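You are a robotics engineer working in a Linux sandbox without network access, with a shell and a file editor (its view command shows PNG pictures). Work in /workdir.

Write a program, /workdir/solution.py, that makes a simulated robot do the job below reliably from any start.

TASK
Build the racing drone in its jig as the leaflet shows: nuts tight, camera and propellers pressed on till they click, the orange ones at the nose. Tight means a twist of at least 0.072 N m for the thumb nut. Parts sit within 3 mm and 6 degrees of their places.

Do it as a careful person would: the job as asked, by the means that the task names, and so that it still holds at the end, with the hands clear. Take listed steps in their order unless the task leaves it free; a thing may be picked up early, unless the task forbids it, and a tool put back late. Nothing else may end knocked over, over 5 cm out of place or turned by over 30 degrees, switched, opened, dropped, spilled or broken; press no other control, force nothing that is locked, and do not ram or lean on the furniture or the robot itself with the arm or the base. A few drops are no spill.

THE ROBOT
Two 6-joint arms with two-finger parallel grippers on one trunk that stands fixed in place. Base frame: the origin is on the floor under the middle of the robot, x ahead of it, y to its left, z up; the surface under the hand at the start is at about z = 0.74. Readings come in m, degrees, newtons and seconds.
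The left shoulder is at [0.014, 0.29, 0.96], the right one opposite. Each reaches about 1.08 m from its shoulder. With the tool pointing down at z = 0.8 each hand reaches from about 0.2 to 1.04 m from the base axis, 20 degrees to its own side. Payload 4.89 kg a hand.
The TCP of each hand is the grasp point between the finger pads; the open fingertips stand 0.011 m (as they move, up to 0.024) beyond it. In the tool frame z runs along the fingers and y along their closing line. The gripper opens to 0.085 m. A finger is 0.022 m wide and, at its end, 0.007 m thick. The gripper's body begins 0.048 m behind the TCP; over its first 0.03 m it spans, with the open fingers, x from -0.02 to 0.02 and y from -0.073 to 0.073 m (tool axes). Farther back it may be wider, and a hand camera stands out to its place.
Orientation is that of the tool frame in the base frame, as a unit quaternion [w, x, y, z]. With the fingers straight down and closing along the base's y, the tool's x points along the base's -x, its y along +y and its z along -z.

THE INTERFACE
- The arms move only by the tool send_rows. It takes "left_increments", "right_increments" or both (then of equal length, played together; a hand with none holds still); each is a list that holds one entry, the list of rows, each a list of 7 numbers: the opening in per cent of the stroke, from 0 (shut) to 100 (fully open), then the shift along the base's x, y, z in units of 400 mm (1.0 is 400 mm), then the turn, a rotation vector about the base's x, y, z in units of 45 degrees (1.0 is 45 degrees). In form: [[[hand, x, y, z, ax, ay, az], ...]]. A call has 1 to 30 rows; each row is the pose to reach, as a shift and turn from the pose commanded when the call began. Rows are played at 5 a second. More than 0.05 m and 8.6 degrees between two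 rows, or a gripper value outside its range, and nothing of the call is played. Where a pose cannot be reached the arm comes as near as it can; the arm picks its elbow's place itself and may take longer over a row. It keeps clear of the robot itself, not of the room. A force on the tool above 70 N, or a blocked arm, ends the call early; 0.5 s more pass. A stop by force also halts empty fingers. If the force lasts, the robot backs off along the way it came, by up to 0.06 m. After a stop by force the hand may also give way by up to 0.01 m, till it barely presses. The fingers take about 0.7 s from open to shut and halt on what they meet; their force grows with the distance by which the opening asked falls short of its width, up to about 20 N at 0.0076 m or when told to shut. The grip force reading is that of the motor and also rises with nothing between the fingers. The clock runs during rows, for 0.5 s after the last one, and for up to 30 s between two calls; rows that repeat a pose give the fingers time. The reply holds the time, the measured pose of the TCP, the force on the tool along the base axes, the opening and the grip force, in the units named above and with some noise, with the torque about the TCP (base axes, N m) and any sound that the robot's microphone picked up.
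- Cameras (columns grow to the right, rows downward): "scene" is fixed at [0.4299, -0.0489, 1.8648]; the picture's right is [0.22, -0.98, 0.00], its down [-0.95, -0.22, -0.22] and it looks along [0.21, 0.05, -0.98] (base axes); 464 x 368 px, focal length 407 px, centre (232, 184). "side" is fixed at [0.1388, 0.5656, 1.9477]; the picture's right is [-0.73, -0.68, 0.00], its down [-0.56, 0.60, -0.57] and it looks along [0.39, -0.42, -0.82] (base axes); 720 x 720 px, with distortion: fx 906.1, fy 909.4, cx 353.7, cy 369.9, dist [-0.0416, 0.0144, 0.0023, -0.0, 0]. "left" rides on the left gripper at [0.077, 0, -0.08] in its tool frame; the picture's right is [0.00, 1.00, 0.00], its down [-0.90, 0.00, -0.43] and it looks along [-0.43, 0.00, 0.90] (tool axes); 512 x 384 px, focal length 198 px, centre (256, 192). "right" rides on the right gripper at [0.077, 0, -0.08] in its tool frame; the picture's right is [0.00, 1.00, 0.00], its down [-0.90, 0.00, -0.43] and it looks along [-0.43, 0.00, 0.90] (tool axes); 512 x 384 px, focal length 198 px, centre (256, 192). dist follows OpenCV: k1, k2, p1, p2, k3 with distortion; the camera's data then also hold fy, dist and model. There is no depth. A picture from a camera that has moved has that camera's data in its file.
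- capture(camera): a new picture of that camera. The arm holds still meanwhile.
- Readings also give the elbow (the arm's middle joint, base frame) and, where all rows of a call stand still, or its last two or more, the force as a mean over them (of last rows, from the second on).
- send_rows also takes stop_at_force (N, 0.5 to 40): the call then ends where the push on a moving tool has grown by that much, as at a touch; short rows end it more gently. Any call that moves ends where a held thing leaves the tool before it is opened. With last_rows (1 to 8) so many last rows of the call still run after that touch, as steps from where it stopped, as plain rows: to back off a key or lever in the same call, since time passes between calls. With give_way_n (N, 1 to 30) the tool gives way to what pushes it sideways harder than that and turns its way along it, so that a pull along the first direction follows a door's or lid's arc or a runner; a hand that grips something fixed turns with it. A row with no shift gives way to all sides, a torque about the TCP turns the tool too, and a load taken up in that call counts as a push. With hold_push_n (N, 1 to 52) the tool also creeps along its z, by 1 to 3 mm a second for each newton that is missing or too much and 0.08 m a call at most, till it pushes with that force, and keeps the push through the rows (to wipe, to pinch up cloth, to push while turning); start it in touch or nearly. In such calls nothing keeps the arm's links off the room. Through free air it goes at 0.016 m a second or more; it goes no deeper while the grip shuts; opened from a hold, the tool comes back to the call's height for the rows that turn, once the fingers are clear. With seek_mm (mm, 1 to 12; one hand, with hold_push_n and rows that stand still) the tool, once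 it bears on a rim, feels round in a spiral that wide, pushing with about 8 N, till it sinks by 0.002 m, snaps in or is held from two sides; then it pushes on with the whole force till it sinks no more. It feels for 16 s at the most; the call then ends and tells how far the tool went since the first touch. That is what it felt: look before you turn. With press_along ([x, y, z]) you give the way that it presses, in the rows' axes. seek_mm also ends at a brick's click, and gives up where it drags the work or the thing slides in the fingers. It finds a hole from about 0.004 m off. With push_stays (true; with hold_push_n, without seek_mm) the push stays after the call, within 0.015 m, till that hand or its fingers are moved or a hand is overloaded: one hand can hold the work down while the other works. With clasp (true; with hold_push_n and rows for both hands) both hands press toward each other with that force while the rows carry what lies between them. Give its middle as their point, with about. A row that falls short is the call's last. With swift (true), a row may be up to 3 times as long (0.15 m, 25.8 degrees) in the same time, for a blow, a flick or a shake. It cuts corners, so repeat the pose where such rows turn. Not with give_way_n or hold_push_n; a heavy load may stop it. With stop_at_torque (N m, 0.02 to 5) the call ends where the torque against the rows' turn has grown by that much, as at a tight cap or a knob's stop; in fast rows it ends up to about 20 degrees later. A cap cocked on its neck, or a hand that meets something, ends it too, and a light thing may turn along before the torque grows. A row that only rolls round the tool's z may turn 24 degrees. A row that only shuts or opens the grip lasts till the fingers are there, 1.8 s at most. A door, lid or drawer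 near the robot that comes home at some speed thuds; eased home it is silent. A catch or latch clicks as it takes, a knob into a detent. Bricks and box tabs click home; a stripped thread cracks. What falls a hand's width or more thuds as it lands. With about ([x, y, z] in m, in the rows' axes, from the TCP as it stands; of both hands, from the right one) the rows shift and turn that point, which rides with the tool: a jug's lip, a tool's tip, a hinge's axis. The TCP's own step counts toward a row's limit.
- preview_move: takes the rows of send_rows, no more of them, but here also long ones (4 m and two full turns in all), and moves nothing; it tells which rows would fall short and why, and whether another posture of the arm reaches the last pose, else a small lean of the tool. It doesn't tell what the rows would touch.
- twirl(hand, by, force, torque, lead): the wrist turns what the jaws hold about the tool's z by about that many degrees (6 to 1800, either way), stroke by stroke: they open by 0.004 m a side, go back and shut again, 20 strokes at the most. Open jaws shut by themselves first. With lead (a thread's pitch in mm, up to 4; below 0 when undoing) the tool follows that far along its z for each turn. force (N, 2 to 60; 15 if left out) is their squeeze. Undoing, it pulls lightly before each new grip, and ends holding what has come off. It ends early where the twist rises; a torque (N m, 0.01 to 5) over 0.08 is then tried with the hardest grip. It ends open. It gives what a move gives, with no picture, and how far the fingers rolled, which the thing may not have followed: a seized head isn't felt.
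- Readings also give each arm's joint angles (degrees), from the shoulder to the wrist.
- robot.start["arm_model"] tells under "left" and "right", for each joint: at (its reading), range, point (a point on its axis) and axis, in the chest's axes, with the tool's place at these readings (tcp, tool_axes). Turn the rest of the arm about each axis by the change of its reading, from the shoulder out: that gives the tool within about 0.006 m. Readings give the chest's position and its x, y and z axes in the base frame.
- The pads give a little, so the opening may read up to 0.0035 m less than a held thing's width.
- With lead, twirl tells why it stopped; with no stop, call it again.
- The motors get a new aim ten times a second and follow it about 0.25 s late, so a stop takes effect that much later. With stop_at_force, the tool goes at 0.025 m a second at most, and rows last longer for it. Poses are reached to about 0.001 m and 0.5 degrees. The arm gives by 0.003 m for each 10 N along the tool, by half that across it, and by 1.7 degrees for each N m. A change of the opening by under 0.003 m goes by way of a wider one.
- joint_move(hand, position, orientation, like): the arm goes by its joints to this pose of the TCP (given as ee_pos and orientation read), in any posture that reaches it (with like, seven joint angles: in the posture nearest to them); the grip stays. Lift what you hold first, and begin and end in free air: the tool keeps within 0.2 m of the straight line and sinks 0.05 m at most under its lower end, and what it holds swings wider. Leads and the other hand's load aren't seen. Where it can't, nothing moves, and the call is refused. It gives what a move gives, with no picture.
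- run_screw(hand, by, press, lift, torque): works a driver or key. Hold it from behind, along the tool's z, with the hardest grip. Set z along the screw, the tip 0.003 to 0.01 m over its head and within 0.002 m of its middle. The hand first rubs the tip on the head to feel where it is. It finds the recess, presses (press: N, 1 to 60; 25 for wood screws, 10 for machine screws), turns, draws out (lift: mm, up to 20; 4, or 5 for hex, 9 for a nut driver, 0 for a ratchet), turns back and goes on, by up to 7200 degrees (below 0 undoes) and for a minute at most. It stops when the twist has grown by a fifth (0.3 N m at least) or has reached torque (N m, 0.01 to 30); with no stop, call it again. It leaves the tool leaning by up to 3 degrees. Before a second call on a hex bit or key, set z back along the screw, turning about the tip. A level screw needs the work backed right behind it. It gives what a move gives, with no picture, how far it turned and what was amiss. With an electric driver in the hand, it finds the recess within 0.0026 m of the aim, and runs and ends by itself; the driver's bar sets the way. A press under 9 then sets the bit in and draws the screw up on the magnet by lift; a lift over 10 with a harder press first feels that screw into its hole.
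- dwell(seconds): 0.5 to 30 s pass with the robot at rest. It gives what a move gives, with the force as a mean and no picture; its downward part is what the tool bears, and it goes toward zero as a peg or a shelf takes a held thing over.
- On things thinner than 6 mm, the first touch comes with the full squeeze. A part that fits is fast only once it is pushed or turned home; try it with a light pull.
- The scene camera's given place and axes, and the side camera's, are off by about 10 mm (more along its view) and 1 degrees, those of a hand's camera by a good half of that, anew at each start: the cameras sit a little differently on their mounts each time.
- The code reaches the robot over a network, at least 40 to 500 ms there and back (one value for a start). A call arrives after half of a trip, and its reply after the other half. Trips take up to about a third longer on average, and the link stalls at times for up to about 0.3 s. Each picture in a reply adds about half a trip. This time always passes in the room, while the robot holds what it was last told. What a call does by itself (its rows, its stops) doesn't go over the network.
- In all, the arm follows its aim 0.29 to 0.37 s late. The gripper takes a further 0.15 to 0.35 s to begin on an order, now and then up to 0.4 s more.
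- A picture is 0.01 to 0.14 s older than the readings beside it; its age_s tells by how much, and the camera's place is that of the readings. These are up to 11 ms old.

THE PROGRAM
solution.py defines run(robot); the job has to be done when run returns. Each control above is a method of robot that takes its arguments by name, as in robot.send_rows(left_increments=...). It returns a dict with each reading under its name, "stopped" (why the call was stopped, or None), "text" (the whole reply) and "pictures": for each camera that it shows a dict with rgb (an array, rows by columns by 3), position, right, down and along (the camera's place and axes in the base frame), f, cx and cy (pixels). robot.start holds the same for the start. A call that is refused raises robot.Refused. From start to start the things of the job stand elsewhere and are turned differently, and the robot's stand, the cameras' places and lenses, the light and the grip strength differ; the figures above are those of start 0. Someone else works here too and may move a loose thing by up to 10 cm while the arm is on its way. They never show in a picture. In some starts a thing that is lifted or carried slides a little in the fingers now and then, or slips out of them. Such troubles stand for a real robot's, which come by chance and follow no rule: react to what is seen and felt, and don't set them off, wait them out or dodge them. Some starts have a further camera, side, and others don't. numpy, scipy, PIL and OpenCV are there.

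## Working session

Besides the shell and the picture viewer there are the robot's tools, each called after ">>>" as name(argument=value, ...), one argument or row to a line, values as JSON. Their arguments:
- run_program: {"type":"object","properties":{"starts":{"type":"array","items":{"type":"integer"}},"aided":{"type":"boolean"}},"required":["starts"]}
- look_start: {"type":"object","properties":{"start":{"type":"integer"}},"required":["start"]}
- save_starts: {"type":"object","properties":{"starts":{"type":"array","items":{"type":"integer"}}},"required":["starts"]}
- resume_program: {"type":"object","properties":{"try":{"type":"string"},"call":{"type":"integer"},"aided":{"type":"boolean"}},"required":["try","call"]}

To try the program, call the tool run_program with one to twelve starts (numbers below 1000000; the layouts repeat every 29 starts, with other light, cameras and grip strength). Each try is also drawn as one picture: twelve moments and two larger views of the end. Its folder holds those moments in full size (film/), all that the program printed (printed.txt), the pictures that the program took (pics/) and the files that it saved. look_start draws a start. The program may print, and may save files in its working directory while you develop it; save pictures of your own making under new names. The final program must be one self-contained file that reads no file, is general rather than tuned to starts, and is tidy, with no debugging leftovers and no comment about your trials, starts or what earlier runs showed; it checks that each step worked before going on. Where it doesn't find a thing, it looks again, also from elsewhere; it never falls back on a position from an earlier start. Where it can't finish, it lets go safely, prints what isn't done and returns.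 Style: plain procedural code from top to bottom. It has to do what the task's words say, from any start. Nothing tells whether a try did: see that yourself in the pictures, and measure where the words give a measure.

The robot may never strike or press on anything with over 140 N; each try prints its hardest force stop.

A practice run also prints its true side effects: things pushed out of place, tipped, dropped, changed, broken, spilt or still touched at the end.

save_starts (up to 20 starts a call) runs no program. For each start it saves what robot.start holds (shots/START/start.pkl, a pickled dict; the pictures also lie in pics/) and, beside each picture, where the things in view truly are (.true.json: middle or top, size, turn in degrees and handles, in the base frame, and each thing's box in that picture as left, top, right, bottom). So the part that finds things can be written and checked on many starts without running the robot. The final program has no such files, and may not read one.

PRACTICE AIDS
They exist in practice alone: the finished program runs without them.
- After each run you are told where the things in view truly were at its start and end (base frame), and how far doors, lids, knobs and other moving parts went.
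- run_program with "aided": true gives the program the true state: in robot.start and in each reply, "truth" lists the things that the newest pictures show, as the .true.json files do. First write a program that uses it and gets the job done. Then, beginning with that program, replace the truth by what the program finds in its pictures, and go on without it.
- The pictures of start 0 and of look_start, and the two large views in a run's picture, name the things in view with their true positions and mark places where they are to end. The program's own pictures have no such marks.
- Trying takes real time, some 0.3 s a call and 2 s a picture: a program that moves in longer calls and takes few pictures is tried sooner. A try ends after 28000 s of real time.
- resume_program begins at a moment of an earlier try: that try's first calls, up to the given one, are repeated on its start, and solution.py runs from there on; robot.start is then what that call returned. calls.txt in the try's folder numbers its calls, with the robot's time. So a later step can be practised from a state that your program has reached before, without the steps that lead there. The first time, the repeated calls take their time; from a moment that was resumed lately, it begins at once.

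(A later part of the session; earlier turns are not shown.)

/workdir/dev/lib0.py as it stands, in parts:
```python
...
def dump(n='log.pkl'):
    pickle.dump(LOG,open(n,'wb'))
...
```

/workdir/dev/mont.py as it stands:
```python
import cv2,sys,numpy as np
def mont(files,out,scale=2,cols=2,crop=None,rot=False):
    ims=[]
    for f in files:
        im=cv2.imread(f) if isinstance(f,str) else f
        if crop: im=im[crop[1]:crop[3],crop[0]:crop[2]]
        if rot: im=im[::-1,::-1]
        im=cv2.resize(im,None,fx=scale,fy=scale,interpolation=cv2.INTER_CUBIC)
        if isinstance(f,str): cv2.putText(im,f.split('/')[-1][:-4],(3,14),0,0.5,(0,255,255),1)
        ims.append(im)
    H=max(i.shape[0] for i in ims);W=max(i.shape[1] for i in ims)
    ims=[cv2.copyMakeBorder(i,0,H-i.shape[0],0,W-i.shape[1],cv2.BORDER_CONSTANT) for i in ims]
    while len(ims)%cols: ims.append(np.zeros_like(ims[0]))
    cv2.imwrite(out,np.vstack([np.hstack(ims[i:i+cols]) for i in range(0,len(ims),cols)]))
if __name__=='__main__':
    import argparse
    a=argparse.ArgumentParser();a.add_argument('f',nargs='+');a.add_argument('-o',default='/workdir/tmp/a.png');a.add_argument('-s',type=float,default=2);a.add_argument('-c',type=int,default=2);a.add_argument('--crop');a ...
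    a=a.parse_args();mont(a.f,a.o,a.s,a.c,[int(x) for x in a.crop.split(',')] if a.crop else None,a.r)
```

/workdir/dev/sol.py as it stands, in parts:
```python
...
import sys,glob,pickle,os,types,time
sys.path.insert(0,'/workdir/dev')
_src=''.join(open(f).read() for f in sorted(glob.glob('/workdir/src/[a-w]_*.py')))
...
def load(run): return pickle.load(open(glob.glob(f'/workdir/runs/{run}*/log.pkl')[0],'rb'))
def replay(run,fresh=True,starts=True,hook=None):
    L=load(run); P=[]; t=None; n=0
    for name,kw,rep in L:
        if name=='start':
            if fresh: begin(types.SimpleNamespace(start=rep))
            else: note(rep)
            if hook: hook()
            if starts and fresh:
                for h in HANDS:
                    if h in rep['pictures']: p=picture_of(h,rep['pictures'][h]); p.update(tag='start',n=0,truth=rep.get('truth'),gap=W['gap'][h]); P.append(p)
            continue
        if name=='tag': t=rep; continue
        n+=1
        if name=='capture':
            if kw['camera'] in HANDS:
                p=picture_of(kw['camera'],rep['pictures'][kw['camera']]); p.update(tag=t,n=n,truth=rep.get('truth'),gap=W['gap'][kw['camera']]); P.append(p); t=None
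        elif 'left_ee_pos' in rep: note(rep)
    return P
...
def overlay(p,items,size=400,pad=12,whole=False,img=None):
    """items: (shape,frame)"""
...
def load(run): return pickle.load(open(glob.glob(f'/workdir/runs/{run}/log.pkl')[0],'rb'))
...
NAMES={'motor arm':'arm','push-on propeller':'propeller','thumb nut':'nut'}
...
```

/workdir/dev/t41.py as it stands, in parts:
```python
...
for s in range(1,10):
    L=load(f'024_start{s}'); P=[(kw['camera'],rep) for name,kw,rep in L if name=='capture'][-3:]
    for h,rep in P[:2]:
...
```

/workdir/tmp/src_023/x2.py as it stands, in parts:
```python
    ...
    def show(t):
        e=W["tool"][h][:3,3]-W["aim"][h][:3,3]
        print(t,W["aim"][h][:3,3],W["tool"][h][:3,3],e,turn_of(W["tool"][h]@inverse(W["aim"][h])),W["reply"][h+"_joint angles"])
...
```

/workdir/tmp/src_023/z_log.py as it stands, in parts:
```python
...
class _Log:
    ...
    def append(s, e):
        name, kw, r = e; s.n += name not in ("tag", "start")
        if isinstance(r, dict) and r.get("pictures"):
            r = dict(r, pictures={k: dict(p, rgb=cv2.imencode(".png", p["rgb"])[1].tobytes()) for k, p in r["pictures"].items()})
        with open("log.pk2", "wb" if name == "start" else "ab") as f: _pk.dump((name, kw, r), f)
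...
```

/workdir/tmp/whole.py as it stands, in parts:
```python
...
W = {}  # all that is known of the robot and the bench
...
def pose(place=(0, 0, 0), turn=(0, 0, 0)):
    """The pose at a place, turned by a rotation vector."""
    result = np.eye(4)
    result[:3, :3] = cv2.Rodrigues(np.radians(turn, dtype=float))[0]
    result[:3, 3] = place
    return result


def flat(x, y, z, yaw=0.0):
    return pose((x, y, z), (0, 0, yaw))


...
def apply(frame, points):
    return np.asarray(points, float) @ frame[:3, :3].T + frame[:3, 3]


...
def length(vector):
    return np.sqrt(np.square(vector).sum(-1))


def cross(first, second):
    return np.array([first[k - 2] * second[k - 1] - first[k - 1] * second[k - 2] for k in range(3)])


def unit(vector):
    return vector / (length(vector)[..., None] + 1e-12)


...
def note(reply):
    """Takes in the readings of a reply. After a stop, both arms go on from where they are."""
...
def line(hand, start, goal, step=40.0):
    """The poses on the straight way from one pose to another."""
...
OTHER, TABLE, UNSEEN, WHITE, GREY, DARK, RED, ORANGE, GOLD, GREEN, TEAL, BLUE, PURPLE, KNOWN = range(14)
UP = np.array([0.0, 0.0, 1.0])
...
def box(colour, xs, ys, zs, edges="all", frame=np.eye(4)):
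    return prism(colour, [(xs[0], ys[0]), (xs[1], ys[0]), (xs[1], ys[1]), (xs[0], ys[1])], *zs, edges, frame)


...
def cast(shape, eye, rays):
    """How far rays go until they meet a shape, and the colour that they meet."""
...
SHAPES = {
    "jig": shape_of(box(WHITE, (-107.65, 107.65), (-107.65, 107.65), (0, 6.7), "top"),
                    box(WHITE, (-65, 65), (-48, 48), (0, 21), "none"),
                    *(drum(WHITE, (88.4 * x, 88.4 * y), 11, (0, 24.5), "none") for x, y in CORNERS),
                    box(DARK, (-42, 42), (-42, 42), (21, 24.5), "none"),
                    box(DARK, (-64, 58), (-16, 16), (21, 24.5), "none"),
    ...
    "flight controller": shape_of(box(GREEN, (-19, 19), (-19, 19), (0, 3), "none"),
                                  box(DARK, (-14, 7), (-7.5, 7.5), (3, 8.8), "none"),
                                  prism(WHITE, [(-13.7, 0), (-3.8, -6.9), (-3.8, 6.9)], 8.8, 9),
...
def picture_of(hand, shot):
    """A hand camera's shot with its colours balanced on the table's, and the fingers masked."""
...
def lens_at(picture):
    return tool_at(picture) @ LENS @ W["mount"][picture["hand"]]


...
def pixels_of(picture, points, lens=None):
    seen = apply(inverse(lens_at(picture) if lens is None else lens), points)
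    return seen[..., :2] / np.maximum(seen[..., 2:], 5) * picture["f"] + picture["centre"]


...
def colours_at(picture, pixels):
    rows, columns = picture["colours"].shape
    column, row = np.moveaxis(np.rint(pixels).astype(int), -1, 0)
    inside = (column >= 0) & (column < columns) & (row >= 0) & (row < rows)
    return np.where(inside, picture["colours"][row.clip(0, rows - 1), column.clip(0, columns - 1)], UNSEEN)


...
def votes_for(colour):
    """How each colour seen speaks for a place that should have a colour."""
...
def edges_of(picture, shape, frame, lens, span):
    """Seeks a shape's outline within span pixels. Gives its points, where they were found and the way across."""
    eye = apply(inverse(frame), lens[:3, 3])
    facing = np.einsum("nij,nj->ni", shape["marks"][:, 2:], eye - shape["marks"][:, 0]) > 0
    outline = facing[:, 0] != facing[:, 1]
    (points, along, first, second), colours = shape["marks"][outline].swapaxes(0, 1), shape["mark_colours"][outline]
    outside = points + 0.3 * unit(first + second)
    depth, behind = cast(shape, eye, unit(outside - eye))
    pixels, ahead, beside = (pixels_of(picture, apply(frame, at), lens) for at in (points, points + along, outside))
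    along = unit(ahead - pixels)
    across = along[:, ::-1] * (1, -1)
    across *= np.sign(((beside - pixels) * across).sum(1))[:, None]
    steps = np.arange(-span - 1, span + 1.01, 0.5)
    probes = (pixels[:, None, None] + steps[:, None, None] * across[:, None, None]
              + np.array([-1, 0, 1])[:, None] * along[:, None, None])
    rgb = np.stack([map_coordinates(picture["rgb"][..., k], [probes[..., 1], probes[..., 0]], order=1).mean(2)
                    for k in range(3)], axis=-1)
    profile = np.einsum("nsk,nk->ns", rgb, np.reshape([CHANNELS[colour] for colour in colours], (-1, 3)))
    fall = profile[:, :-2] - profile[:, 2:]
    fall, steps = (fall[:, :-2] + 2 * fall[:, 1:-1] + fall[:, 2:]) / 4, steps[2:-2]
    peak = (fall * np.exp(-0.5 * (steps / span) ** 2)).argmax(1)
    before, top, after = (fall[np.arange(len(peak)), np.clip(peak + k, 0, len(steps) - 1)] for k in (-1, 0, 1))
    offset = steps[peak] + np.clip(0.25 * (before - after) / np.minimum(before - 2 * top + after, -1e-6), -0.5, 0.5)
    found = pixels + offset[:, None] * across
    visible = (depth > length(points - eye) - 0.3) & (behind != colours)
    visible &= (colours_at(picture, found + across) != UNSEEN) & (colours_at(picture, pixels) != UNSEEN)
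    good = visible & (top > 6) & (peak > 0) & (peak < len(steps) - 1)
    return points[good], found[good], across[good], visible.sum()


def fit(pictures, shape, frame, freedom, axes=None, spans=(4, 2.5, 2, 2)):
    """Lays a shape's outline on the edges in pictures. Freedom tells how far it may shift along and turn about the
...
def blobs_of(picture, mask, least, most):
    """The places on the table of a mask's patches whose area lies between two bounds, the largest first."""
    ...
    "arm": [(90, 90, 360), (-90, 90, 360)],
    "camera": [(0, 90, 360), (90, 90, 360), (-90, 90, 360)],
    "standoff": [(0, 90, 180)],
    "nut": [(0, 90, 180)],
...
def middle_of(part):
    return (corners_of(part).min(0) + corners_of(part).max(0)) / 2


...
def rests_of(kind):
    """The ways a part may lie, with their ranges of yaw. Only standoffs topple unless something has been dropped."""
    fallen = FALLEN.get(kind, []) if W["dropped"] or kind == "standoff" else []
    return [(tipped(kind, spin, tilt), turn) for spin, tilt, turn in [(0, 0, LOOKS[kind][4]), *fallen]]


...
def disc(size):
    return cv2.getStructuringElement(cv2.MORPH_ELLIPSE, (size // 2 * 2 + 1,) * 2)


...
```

View /workdir/tmp/p.png

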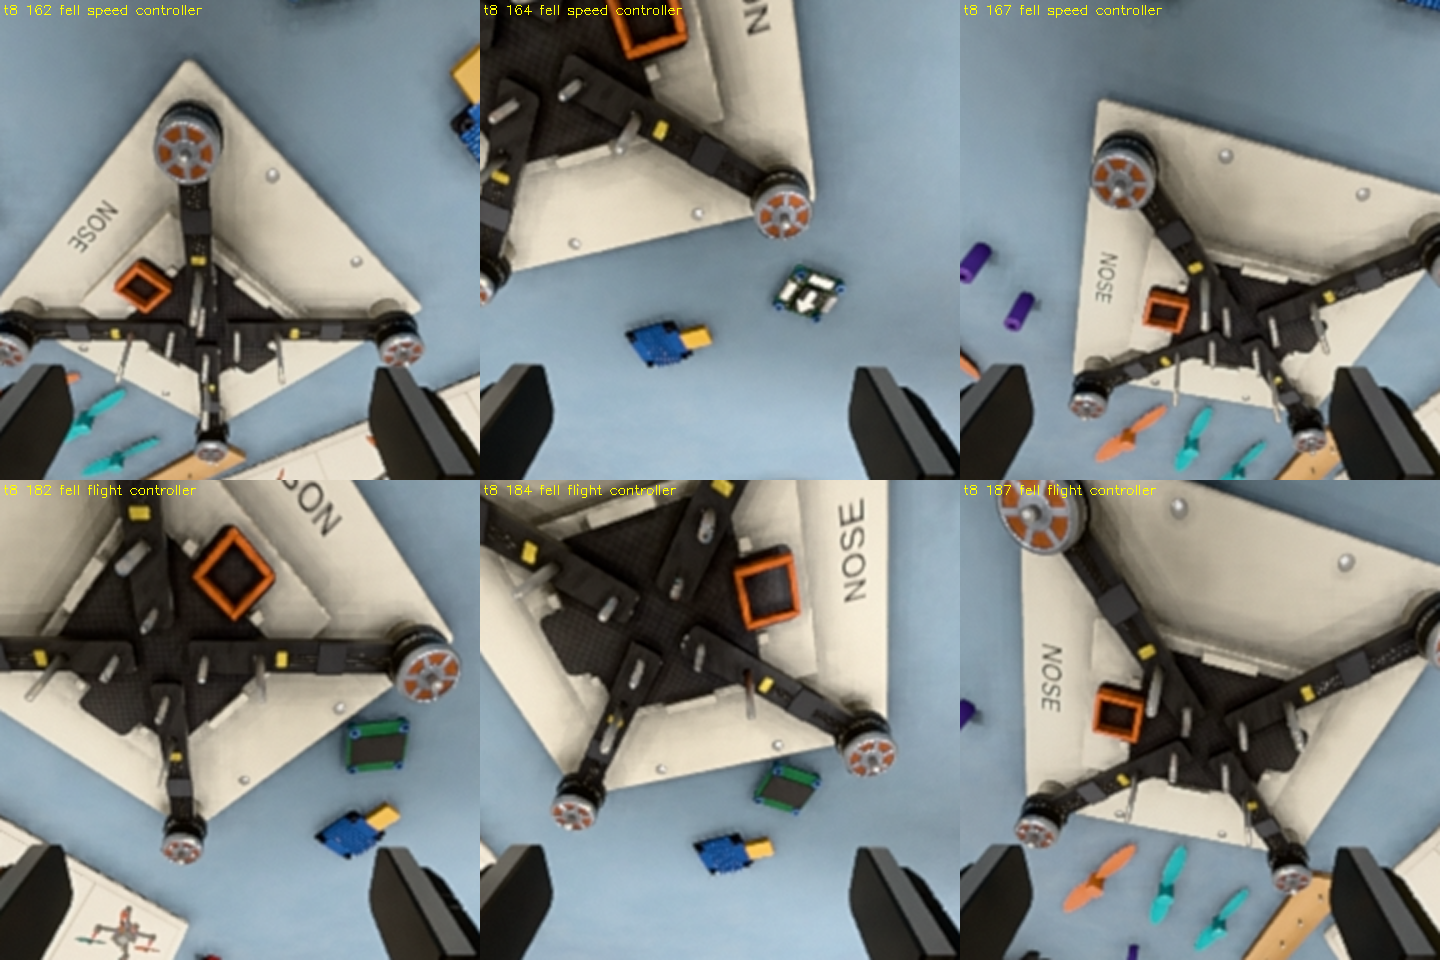

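```bash
cd /workdir && cat > src/e_tilted.py <<'E'


# ---------------------------------------------------------------- a part that lies anyhow

@lru_cache(None)
def patches_of(kind):
    """Patches of equal size on a part, as seen along its axes: their places, the ways they face and their colours."""
    shape = SHAPES[kind]
    low, high = shape["corners"].min(0), shape["corners"].max(0)
    step, patches = np.sqrt((high - low) @ np.roll(high - low, 1) / 500), []
    for normal in np.vstack([np.eye(3), -np.eye(3)]):
        counts = np.where(normal, 1, np.ceil((high - low) / step)).astype(int)
        eye = (low + high) / 2 + 2000 * normal
        rays = unit(low + (np.argwhere(np.ones(counts)) + 0.5) / counts * (high - low) - eye)
        patches += [(eye + depth * ray, normal, colour) for ray, depth, colour in zip(rays, *cast(shape, eye, rays))
                    if np.isfinite(depth)]
    return [np.array(column) for column in zip(*patches)]


def news_in(picture, kind):
    """For each of a part's colours, how much better it explains each pixel than the table or the known things do."""
    expected = np.full(picture["colours"].shape, TABLE, np.uint8)
    solids = [(apply(thing["frame"], solid["corners"]), solid["colour"])
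              for thing in known_things() for solid in SHAPES[thing["kind"]]["solids"]]
    for corners, colour in sorted(solids, key=lambda solid: solid[0][:, 2].max()):
        outline = np.rint(pixels_of(picture, corners).clip(-5000, 5000)).astype(np.int32)
        cv2.fillConvexPoly(expected, cv2.convexHull(outline), int(colour))
    seen, known = picture["colours"], (picture["colours"] == TABLE).astype(np.float32)
    for colour in np.setdiff1d(expected, TABLE):
        known = np.maximum(known, cv2.dilate((expected == colour).astype(np.uint8), disc(5)) * votes_for(colour)[seen])
    news = np.zeros((KNOWN, *seen.shape), np.float32)
    for colour in set(SHAPES[kind]["colours"]):
        votes = votes_for(colour)[seen]
        news[colour] = np.where(votes < 0, np.where(expected == TABLE, votes, -0.3), (votes - known).clip(0))
    return news


def gains_of(pictures, news, kind, turns, middles, every=1):
    """How many patches of news a part explains in each of many poses, less those it contradicts; and how many show."""
    points, normals, colours = patches_of(kind)
    placed = (points[::every] - points.mean(0)) @ turns.swapaxes(1, 2) + middles[:, None]
    gains, shown = -np.clip(W["table"] - placed[..., 2], 0, 3).sum(1) / 3, 0
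    for picture, maps in zip(pictures, news):
        facing = (np.einsum("nij,ni->nj", turns, unit(lens_at(picture)[:3, 3] - middles)) @ normals[::every].T).clip(0)
        columns, rows = np.rint(pixels_of(picture, placed)).clip(0, np.array(maps.shape[:0:-1]) - 1).astype(int).T
        gains, shown = gains + (facing * maps[colours[::every], rows.T, columns.T]).sum(1), shown + facing.sum(1)
    return gains, shown


def seek(pictures, kind, near):
    """The pose of a part near a place that best explains what is new in pictures, and the share of it that does."""
    random, points = np.random.default_rng(0), patches_of(kind)[0]
    news, offsets = [news_in(picture, kind) for picture in pictures], points - points.mean(0)
    room = np.mgrid[-51:52:3, -51:52:3, 1:85:3].reshape(3, -1).T + np.append(near[:2], W["table"])
    support = sum(np.maximum(colours_at({"colours": maps.max(0)}, pixels_of(picture, room)), 0) % UNSEEN
                  for picture, maps in zip(pictures, news)) ** 6 + 1e-9
    rests = np.array([rest[:3, :3] for rest, _ in rests_of(kind)])
    turns = (Rotation.from_rotvec(random.normal(0, 0.25, (12000, 3))).as_matrix()
             @ Rotation.from_rotvec(random.uniform(0, 2 * np.pi, (12000, 1)) * UP).as_matrix()
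             @ random.choice(rests, 12000))
    middles = (random.choice(room, 12000, p=support / support.sum())
               - np.einsum("nij,nj->ni", turns, random.choice(offsets, 12000)))
    levers = np.array([length(np.cross(offsets, axis)).max() for axis in np.eye(3)]).clip(12)
    for number, noise in enumerate(np.geomspace(6, 0.3, 24)):
        blurred = [np.array([cv2.GaussianBlur(image, (0, 0), 0.5 + noise / 2) if image.any() else image
                             for image in maps]) for maps in news]
        gains, shown = gains_of(pictures, blurred, kind, turns, middles, 5 if number < 8 else 2 if number < 16 else 1)
        broods = 1 if number == 0 else 24 if number < 16 else 96
        best = np.arange(0, len(gains), broods) + gains.reshape(-1, broods).argmax(1)
        best = best[np.argsort(-gains[best])[:int(160 * 0.85 ** number) + 1]]
        frame, share = pose(middles[best[0]]), gains[best[0]] / shown[best[0]]
        frame[:3, :3] = turns[best[0]]
        broods = 24 if number < 15 else 96
        steps = random.normal(0, noise, (len(best), broods, 6)) * random.uniform(0.2, 1, (len(best), broods, 1))
        steps[:, 0] = 0
        steps = steps.reshape(-1, 6)
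        turns = turns[best].repeat(broods, 0) @ Rotation.from_rotvec(1.5 * steps[:, 3:] / levers).as_matrix()
        middles = middles[best].repeat(broods, 0) + steps[:, :3]
    return frame @ pose(-points.mean(0)), share
E
cat > dev/t42.py <<'E'
"""collects the drop cases of 024 into tmp/falls.pkl"""
import sys,re; sys.path.insert(0,'/workdir/dev')
from sol import *
cases=[]
for s in range(10):
    run=f'024_start{s}'; out=open(f'runs/{run}/out.txt').read()
    cks=[int(x) for x in re.findall(r'CHECKPOINT (\d+)',out)]; fell=re.findall(r'FELL ([a-z ]+) \[(.*?)\] (\d+)',out)
    P=replay(run); end=None
    for ck,(kind,at,n) in zip(cks,fell):
        w=pickle.load(open(f'runs/{run}/ck{ck}.pkl','rb')); W.update(w); W['dropped']=True
        pics=[p for p in P if ck<p['n']<=int(n)]
        L=load(run); k=0; new=[]
        for name,kw,rep in L:
            if name in('start','tag'): continue
            k+=1
            if ck<k<=int(n):
                if name=='capture': p=picture_of(kw['camera'],rep['pictures'][kw['camera']]); p['truth']=rep.get('truth'); p['n']=k; p['rgb']=p['rgb'].astype(np.float16); new.append(p)
                elif 'left_ee_pos' in rep: note(rep)
            elif 'left_ee_pos' in rep and name!='capture': note(rep)
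        keep={k:W[k] for k in ('jig','built','loose','table','mount','offsets','sighted','root','wall','bare','bench','aim','dropped')}
        cases.append(dict(run=run,kind=kind,at=np.array(at.split(),float)+W['jig'][:3,3],pics=new,W=keep,ck=ck))
pickle.dump(cases,open('tmp/falls.pkl','wb')); print(len(cases)); print(cases[0]['pics'][0]['truth'])
E
python3 dev/t42.py | cut -c1-1200
```

```text
66
[{'name': 'motor arm', 'centre': [0.82, -0.085, 0.782], 'size': [0.126, 0.031, 0.034], 'yaw': -45.0, 'tilt': 0, 'foot_top_z': [0.765, 0.799]}, {'name': 'motor arm', 'centre': [0.931, 0.011, 0.757], 'size': [0.126, 0.031, 0.034], 'yaw': 73.0, 'tilt': 0, 'foot_top_z': [0.74, 0.774]}, {'name': 'motor arm', 'centre': [0.821, 0.024, 0.782], 'size': [0.126, 0.031, 0.034], 'yaw': 45.0, 'tilt': 0, 'foot_top_z': [0.765, 0.799]}, {'name': 'motor arm', 'centre': [0.818, 0.198, 0.757], 'size': [0.126, 0.031, 0.034], 'yaw': -112.0, 'tilt': 0, 'foot_top_z': [0.74, 0.774]}, {'name': 'speed controller', 'centre': [0.595, 0.331, 0.744], 'size': [0.042, 0.062, 0.009], 'yaw': -158.0, 'tilt': 0, 'foot_top_z': [0.74, 0.749]}, {'name': 'flight controller', 'centre': [0.749, 0.29, 0.744], 'size': [0.038, 0.038, 0.009], 'yaw': -82.0, 'tilt': 0, 'foot_top_z': [0.74, 0.749]}, {'name': 'standoff', 'centre': [0.755, -0.493, 0.755], 'size': [0.012, 0.012, 0.03], 'yaw': 158.0, 'tilt': 0, 'foot_top_z': [0.74, 0.77]}, {'name': 'standoff', 'centre': [0.916, -0.085, 0.755], 'size': [0.012, 0.012, 0.03], 'yaw': 137.0, 'tilt': 0, 'foot_top_z': [0.74, 0.77]}, {'name': 'standoff', 'centre': [0.759, -0.407, 0.755], 'siz
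```

```bash
cd /workdir && python3 - <<'E'
import sys; sys.path.insert(0,'/workdir/dev'); from ed import *
T='/workdir/src/e_tilted.py'
sub(T,'''        columns, rows = np.rint(pixels_of(picture, placed)).clip(0, np.array(maps.shape[:0:-1]) - 1).astype(int).T
        gains, shown = gains + (facing * maps[colours[::every], rows.T, columns.T]).sum(1), shown + facing.sum(1)
''','''        columns, rows = np.moveaxis(pixels_of(picture, placed), -1, 0)
        votes = map_coordinates(maps, np.broadcast_arrays(colours[::every], rows, columns), order=0)
        gains, shown = gains + (facing * votes).sum(1), shown + facing.sum(1)
''')
sub(T,'''    support = sum(np.maximum(colours_at({"colours": maps.max(0)}, pixels_of(picture, room)), 0) % UNSEEN
''','''    support = sum(map_coordinates(maps.max(0), pixels_of(picture, room).T[::-1], order=0)
''')
sub(B,'''box(DARK, (-14, 7), (-7.5, 7.5), (3, 8.8), "none"),''','''box(DARK, (-14, 7), (-7.5, 7.5), (3, 8.8), "none"),''')
sub(E,'''    "camera": [(0, 90, 360), (90, 90, 360), (-90, 90, 360)],
''','''    "speed controller": [(0, 180, 360)],
    "flight controller": [(0, 180, 180)],
    "camera": [(0, 90, 360), (90, 90, 360), (-90, 90, 360), (0, 180, 360)],
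''')
E
cat > dev/t43.py <<'E'
import sys,re; sys.path.insert(0,'/workdir/dev')
from sol import *
cases=pickle.load(open('tmp/falls.pkl','rb')); ims=[]
sel=[int(a) for a in sys.argv[1:]] or range(len(cases))
for i in sel:
    c=cases[i]; W.update(c['W']); kind=c['kind']; pics=[dict(p,rgb=p['rgb'].astype(np.float32)) for p in c['pics']]
    old=[middle_of(p) for p in known_things() if p['kind'].split()[-1]==kind.split()[-1]]+[d['true'] for d in cases[:i] if d['run']==c['run'] and d['kind'].split()[-1]==kind.split()[-1] and d.get('true') is not None]
    T=[t for p in pics for t in p['truth'] if kind.endswith(NAMES.get(t['name'],t['name'])) and all(length(1000*np.array(t['centre'])-o)>10 for o in old)]
    t=min(T,key=lambda t:length(1000*np.array(t['centre'][:2])-c['at'][:2])) if T else None
    c['true']=None if t is None else 1000*np.array(t['centre'])
    if t is None:
        b=[q for p in pics for q in blobs_of(p,news_in(p,kind).max(0)>0.6,40,2000)]
        if not b: print(i,c['run'],kind,'nothing'); continue
        near=min(b,key=lambda q:length(q[:2]-c['at'][:2]))
    else: near=c['true']+(15,-15,0)
    t0=time.time(); f,share=seek(pics,kind,near); t1=time.time()-t0
    g,_,met=fit(pics,SHAPES[kind],f,(2,2,2,6,6,6),spans=(3,2,2))
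    sh=SHAPES[kind]; mid=(sh['corners'].min(0)+sh['corners'].max(0))/2
    tilt=lambda f:np.degrees(np.arccos(f[2,2]))
    print(i,c['run'][9:],kind[:8],len(pics),'%.2f met %.2f'%(share,met),'at',np.rint(apply(g,mid)-W['jig'][:3,3]),*(('err',(apply(f,mid)-c['true']).round(1),(apply(g,mid)-c['true']).round(1),'tilt %.0f %.0f /'%(tilt(f),tilt(g)),t['tilt']) if t else ('tilt %.0f %.0f'%(tilt(f),tilt(g)),)),'%.1fs'%t1,flush=True)
    c['found']=g
    ims.append(np.hstack([overlay(p,[(sh,g)],size=130) for p in (pics*3)[:3]])); cv2.putText(ims[-1],str(i),(2,12),0,0.45,(0,255,255),1)
if not sys.argv[1:]: pickle.dump(cases,open('tmp/falls.pkl','wb'))
while len(ims)%5: ims.append(ims[0]*0)
cv2.imwrite('tmp/p.png',np.vstack([np.hstack(ims[i:i+5]) for i in range(0,len(ims),5)]))
E
timeout 570 python3 dev/t43.py 2>&1 | sed -E 's/ +/ /g'
```

```text
0 0 arm 3 0.51 met 0.90 at [ 52. 229. 18.] err [0.8 0.5 0. ] [0.3 0.7 0.6] tilt 0 1 / 0 5.0s
Traceback (most recent call last):
 File "/workdir/dev/t43.py", line 22, in <module>
 ims.append(np.hstack([overlay(p,[(sh,g)],size=130) for p in (pics*3)[:3]])); cv2.putText(ims[-1],str(i),(2,12),0,0.45,(0,255,255),1)
 ~~~~~~~~~^^^^^^^^^^^^^^^^^^^^^^^^^^^^^^^^^^^^^^^^^^^^^^^^^^^^^^
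ValueError: all the input array dimensions except for the concatenation axis must match exactly, but along dimension 0, the array at index 0 has size 130 and the array at index 1 has size 128
```

```bash
cd /workdir && sed -i 's/overlay(p,\[(sh,g)\],size=130)/cv2.resize(overlay(p,[(sh,g)],size=130),(130,130))/' dev/t43.py && timeout 575 python3 dev/t43.py 2>&1 | sed -E 's/ +/ /g'
```

```text
0 0 arm 3 0.51 met 0.90 at [ 52. 229. 18.] err [0.8 0.5 0. ] [0.3 0.7 0.6] tilt 0 1 / 0 5.5s
1 0 speed co 3 0.81 met 0.88 at [-24. 75. 12.] err [-0. 0.4 -1.5] [-1. 0.7 0.1] tilt 1 1 / 0 9.3s
2 0 flight c 3 0.61 met 0.98 at [ -8. 138. 5.] err [0.4 0.2 0.6] [0.1 0.3 0.5] tilt 0 2 / 0 11.2s
3 1 speed co 3 0.62 met 0.94 at [-10. 73. 13.] err [ 0.3 -0.2 -0.5] [-0.7 0.6 0.6] tilt 6 4 / 0 9.7s
4 1 camera 3 0.14 met 0.10 at [-41. 49. 13.] tilt 10 10 10.2s
5 1 standoff 3 0.76 met 0.95 at [-92. -46. 13.] err [-0.2 -1.4 -3.4] [-0.5 -0.1 -0.9] tilt 92 86 / 90 11.6s
6 1 standoff 3 0.53 met 0.55 at [-47. -75. 23.] err [-1.9 3.6 -0.8] [-0.8 2.4 -0.4] tilt 21 10 / 0 11.6s
7 1 standoff 3 0.72 met 0.89 at [ 75. -26. 20.] err [ 0.4 -0.7 -2.6] [ 0.1 0.4 -0.1] tilt 121 123 / 60 9.9s
8 1 standoff 3 0.69 met 0.96 at [167. 10. 15.] err [0.1 0. 0.5] [ 0.1 0. -0.3] tilt 2 2 / 0 9.5s
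9 1 top plat 3 0.80 met 0.84 at [ -27. -114. 25.] err [-0. -0.2 -2.9] [-0.4 -0.2 -0.6] tilt 24 26 / 26 7.5s
10 2 speed co 3 0.82 met 0.91 at [-125. 16. 9.] err [ 0.7 -0.5 -1.5] [ 0.3 0.7 -0. ] tilt 10 9 / 13 9.2s
11 2 flight c 3 0.47 met 0.35 at [25. 96. 9.] err [-1.5 -7.8 -1.9] [-2.9 -6.1 -2.6] tilt 168 169 / 0 10.4s
12 2 camera 3 0.63 met 0.66 at [ 6. 38. 42.] tilt 156 156 10.3s
13 2 standoff 3 0.56 met 0.62 at [-43. -64. 13.] err [-0. 0.1 -1.4] [ 0.4 -0.1 -1. ] tilt 95 95 / 90 10.8s
14 2 standoff 3 0.89 met 0.96 at [-136. -141. 6.] err [ 0. -0.6 -0.2] [ 0.1 -0.4 -0.4] tilt 90 92 / 90 10.4s
15 2 standoff 3 0.82 met 0.82 at [ 81. -116. 5.] err [ 0.5 0.6 -0.2] [ 0.6 0.4 -1.1] tilt 89 86 / 90 11.0s
16 2 standoff 3 0.84 met 0.77 at [ 80. -115. 6.] err [16.4 36.9 -9. ] [16.2 36.8 -9.5] tilt 91 90 / 0 10.9s
17 2 top plat 3 0.68 met 0.72 at [ -14. -106. 17.] err [ 1.4 -2. -5.2] [ 0.1 0.1 -1. ] tilt 8 6 / 6 6.9s
18 3 arm 3 0.53 met 0.52 at [-49. -47. 41.] err [ 0.9 -1.4 -2.9] [-0.2 -0.2 1. ] tilt 13 14 / 15 3.9s
19 3 arm 3 0.81 met 0.79 at [-15. 127. 24.] err [ 1.5 -1.2 -1. ] [ 0.1 -0.3 0.6] tilt 6 5 / 6 4.3s
20 3 speed co 3 0.74 met 0.85 at [-52. 42. 29.] err [-0.1 0.2 -2. ] [-0.6 0.3 0.9] tilt 7 11 / 9 8.9s
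21 3 flight c 3 0.75 met 0.00 at [-63. 58. 10.] err [-58.3 -30.4 -10.8] [-58.3 -30.4 -10.8] tilt 173 173 / 6 11.4s
22 3 camera 3 0.70 met 0.68 at [42. 77. 17.] tilt 83 86 9.5s
23 4 speed co 3 0.81 met 0.92 at [ 8. 97. 13.] err [ 0.4 0.7 -0.8] [-0.6 0. 1.2] tilt 4 1 / 0 9.1s
24 4 flight c 3 0.61 met 0.95 at [ 29. 140. 5.] err [-0.2 -0.6 1.8] [-0.3 -0.3 0.8] tilt 5 2 / 0 8.8s
25 4 camera 3 0.17 met 0.22 at [ 22. 132. 17.] tilt 76 73 8.7s
26 4 standoff 3 0.83 met 0.91 at [-9. 41. 33.] err [-0.3 -0.3 0.9] [-0.4 -0.3 -0.5] tilt 86 74 / 76 10.8s
27 4 standoff 3 0.74 met 0.78 at [ 102. -154. 15.] err [ 0.4 -0.4 1. ] [ 0.6 -0.4 -0. ] tilt 2 2 / 0 11.7s
28 4 standoff 3 0.71 met 0.71 at [ -95. -142. 15.] err [0.3 0.3 1.4] [ 0.6 -0.2 -0.3] tilt 1 4 / 0 10.4s
29 4 standoff 3 0.73 met 0.81 at [ 103. -152. 15.] tilt 1 3 10.4s
30 4 top plat 3 0.76 met 0.67 at [ -36. -127. 10.] err [ 0.7 0.8 -4.4] [-0.1 -0.4 -0.9] tilt 2 7 / 7 6.7s
31 5 arm 3 0.74 met 0.84 at [ 4. 87. 25.] err [ 0.5 -1.4 -0.9] [ 0. -0.1 0.4] tilt 4 1 / 0 4.8s
32 5 arm 3 0.73 met 0.77 at [ 4. 87. 26.] err [ 68.4 -57.2 5.3] [ 66.8 -56.1 8.7] tilt 2 1 / 0 4.8s
33 5 speed co 3 0.84 met 0.92 at [ 46. 123. 12.] err [ 0.8 -0.7 -1.9] [-0.3 -0.2 0.5] tilt 13 17 / 18 8.4s
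34 5 flight c 3 0.50 met 0.04 at [-14. 83. 12.] err [134.5 -58.1 8. ] [134.9 -57.9 8.1] tilt 164 163 / 0 10.9s
35 5 camera 3 0.76 met 0.84 at [16. 42. 35.] tilt 95 88 10.0s
36 6 nut 3 0.52 met 0.47 at [ 46. -44. 39.] tilt 104 104 10.1s
37 6 nut 3 0.67 met 0.71 at [ 37. -190. 6.] err [0.3 0.4 2.5] [0.1 0.4 1. ] tilt 124 122 / 0 10.1s
38 6 teal pro 3 0.84 met 0.84 at [ 34. -97. 23.] err [ 0.5 0.9 -1.4] [ 0.4 -0.4 -0.1] tilt 42 30 / 30 6.5s
39 6 teal pro 3 0.93 met 0.87 at [ 89. -155. 14.] err [ 1.5 -1.4 2.1] [ 0.5 -1. 6.1] tilt 13 1 / 180 7.4s
40 6 orange p 3 0.82 met 0.85 at [-93. -38. 18.] err [ 0.1 -0.7 -1.9] [-0.1 -0.2 -1. ] tilt 160 160 / 159 6.5s
41 6 orange p 3 0.90 met 0.84 at [ -26. -156. 14.] err [1.9 0.2 1. ] [0.2 0.4 5.9] tilt 2 3 / 180 7.0s
42 7 speed co 3 0.81 met 0.89 at [-154. 98. 5.] err [-1. 0.8 0.8] [-0.7 0.2 0.8] tilt 2 2 / 0 8.3s
43 7 flight c 3 0.71 met 0.15 at [-10. 139. 6.] err [-1.2 0.1 0.5] [0.4 1.5 2.3] tilt 178 174 / 180 10.4s
44 7 camera 3 0.10 met 0.07 at [-42. 47. 13.] tilt 97 96 8.3s
45 7 standoff 3 0.77 met 0.82 at [-64. 23. 37.] err [0.6 0.3 0.2] [-0.3 -0. 0.3] tilt 3 0 / 0 9.8s
46 7 standoff 3 0.56 met 0.33 at [-85. 5. 15.] err [ 2.1 0.1 -8.2] [ 1.6 -0.1 -8.4] tilt 102 103 / 0 8.1s
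47 7 standoff 3 0.87 met 0.98 at [ -28. -163. 5.] err [ 0.5 -0.1 -0.3] [ 0.4 -0.4 -0.8] tilt 89 92 / 90 8.6s
48 7 standoff 3 0.62 met 0.75 at [ 101. -119. 3.] err [-0.1 0.2 -0.2] [ 0.8 0. -2.8] tilt 90 93 / 90 9.8s
49 7 top plat 3 0.51 met 0.88 at [-110. -232. 8.] err [ 0.4 -0.9 -2.7] [ 0.1 -0.3 -1. ] tilt 3 5 / 5 7.9s
50 8 speed co 3 0.53 met 0.88 at [ 13. 200. 5.] err [-1. 0.3 0.8] [-0.5 0.2 1.1] tilt 1 2 / 0 10.0s
51 8 flight c 3 0.47 met 0.00 at [-39. 137. 5.] err [ 1.2 -2.2 0.5] [ 1.2 -2.2 0.5] tilt 178 178 / 180 12.2s
52 8 camera 3 0.77 met 0.85 at [131. 148. 9.] tilt 91 86 11.5s
53 8 standoff 3 0.92 met 0.68 at [-2. 34. 32.] err [-0.7 -1. -0.9] [-0.8 0.1 -0.9] tilt 79 80 / 83 11.6s
54 8 standoff 3 0.86 met 0.96 at [ -14. -136. 15.] err [ 0.4 -0.7 0.4] [ 0.4 -0.2 0.1] tilt 2 0 / 0 12.3s
55 8 standoff 3 0.75 met 0.96 at [-127. -38. 15.] err [ 0.1 -0.3 0.3] [0.1 0. 0.2] tilt 1 1 / 0 12.4s
56 8 standoff 3 0.79 met 0.96 at [ 52. -105. 23.] err [ 0.1 -0.5 -0.7] [-0.1 0.2 -0.4] tilt 2 1 / 0 11.3s
57 8 top plat 3 0.77 met 0.70 at [ -14. -103. 12.] err [ 1.1 -1.7 -3.9] [-0.2 -0.2 -1. ] tilt 1 0 / 0 7.1s
58 9 speed co 3 0.83 met 0.95 at [-0. 83. 13.] err [ 0.5 -0.5 -1.7] [-0.4 -0.3 0.8] tilt 2 2 / 0 7.9s
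59 9 flight c 3 0.51 met 0.54 at [41. 83. 12.] err [ 3. -9.2 -6.8] [ 3.3 -10.1 -6.6] tilt 168 167 / 16 7.7s
60 9 camera 3 0.22 met 0.23 at [38. 94. 23.] tilt 67 66 7.0s
```

```bash
cd /workdir && ls src && tail -n 3 solution.py | cut -c1-120 && pgrep -af "dev/t4" ; cat src/e_tilted.py | head -5; ls -la tmp/falls.pkl
```

```text
a_base.py
b_shapes.py
c_sight.py
d_jig.py
e_stock.py
e_tilted.py
f_plan.py
g_work.py
x1.py
x10.py
x11.py
x12.py
x2.py
x3.py
x4.py
x5.py
x6.py
x7.py
x8.py
x9.py
x_common.py
z_log.py
        _sys.stdout.close(); _sys.stdout = out
        import resource; print("MB", resource.getrusage(0).ru_maxrss // 1024, "real", round(_tm.time() - t), "cpu", roun
def skip(kind, seats): return False


# ---------------------------------------------------------------- a part that lies anyhow

@lru_cache(None)
-rw-r--r-- 1 agent agent 318385552 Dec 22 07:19 tmp/falls.pkl
```

```bash
cd /workdir && cat > dev/t44.py <<'E'
import sys; sys.path.insert(0,'/workdir/dev')
from sol import *
cases=pickle.load(open('tmp/falls.pkl','rb')); ims=[]
for i in (43,51):
    c=cases[i]; W.update(c['W'])
    for p in c['pics']:
        T=[t for q in c['pics'] for t in q['truth'] if t['name']=='flight controller'][0]
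        f=flat(*(1000*np.array(T['centre'][:2])),749,T['yaw']+90)
        g=np.mgrid[-30:30:0.2,-30:30:0.2]; pts=apply(f,np.stack([g[1],-g[0],0*g[0]],-1)); px=pixels_of(p,pts).astype(np.float32)
        im=cv2.remap((p['rgb'].astype(np.float32)*1.6).clip(0,255).astype(np.uint8)[:,:,::-1].copy(),px[...,0],px[...,1],cv2.INTER_CUBIC)
        for k in range(0,300,50): cv2.line(im,(k,0),(k,6),(0,0,255)); cv2.line(im,(0,k),(6,k),(0,0,255))
        ims.append(im)
cv2.imwrite('tmp/p.png',np.vstack([np.hstack(ims[:3]),np.hstack(ims[3:])]))
E
python3 dev/t44.py
```

```text
(no output)
```

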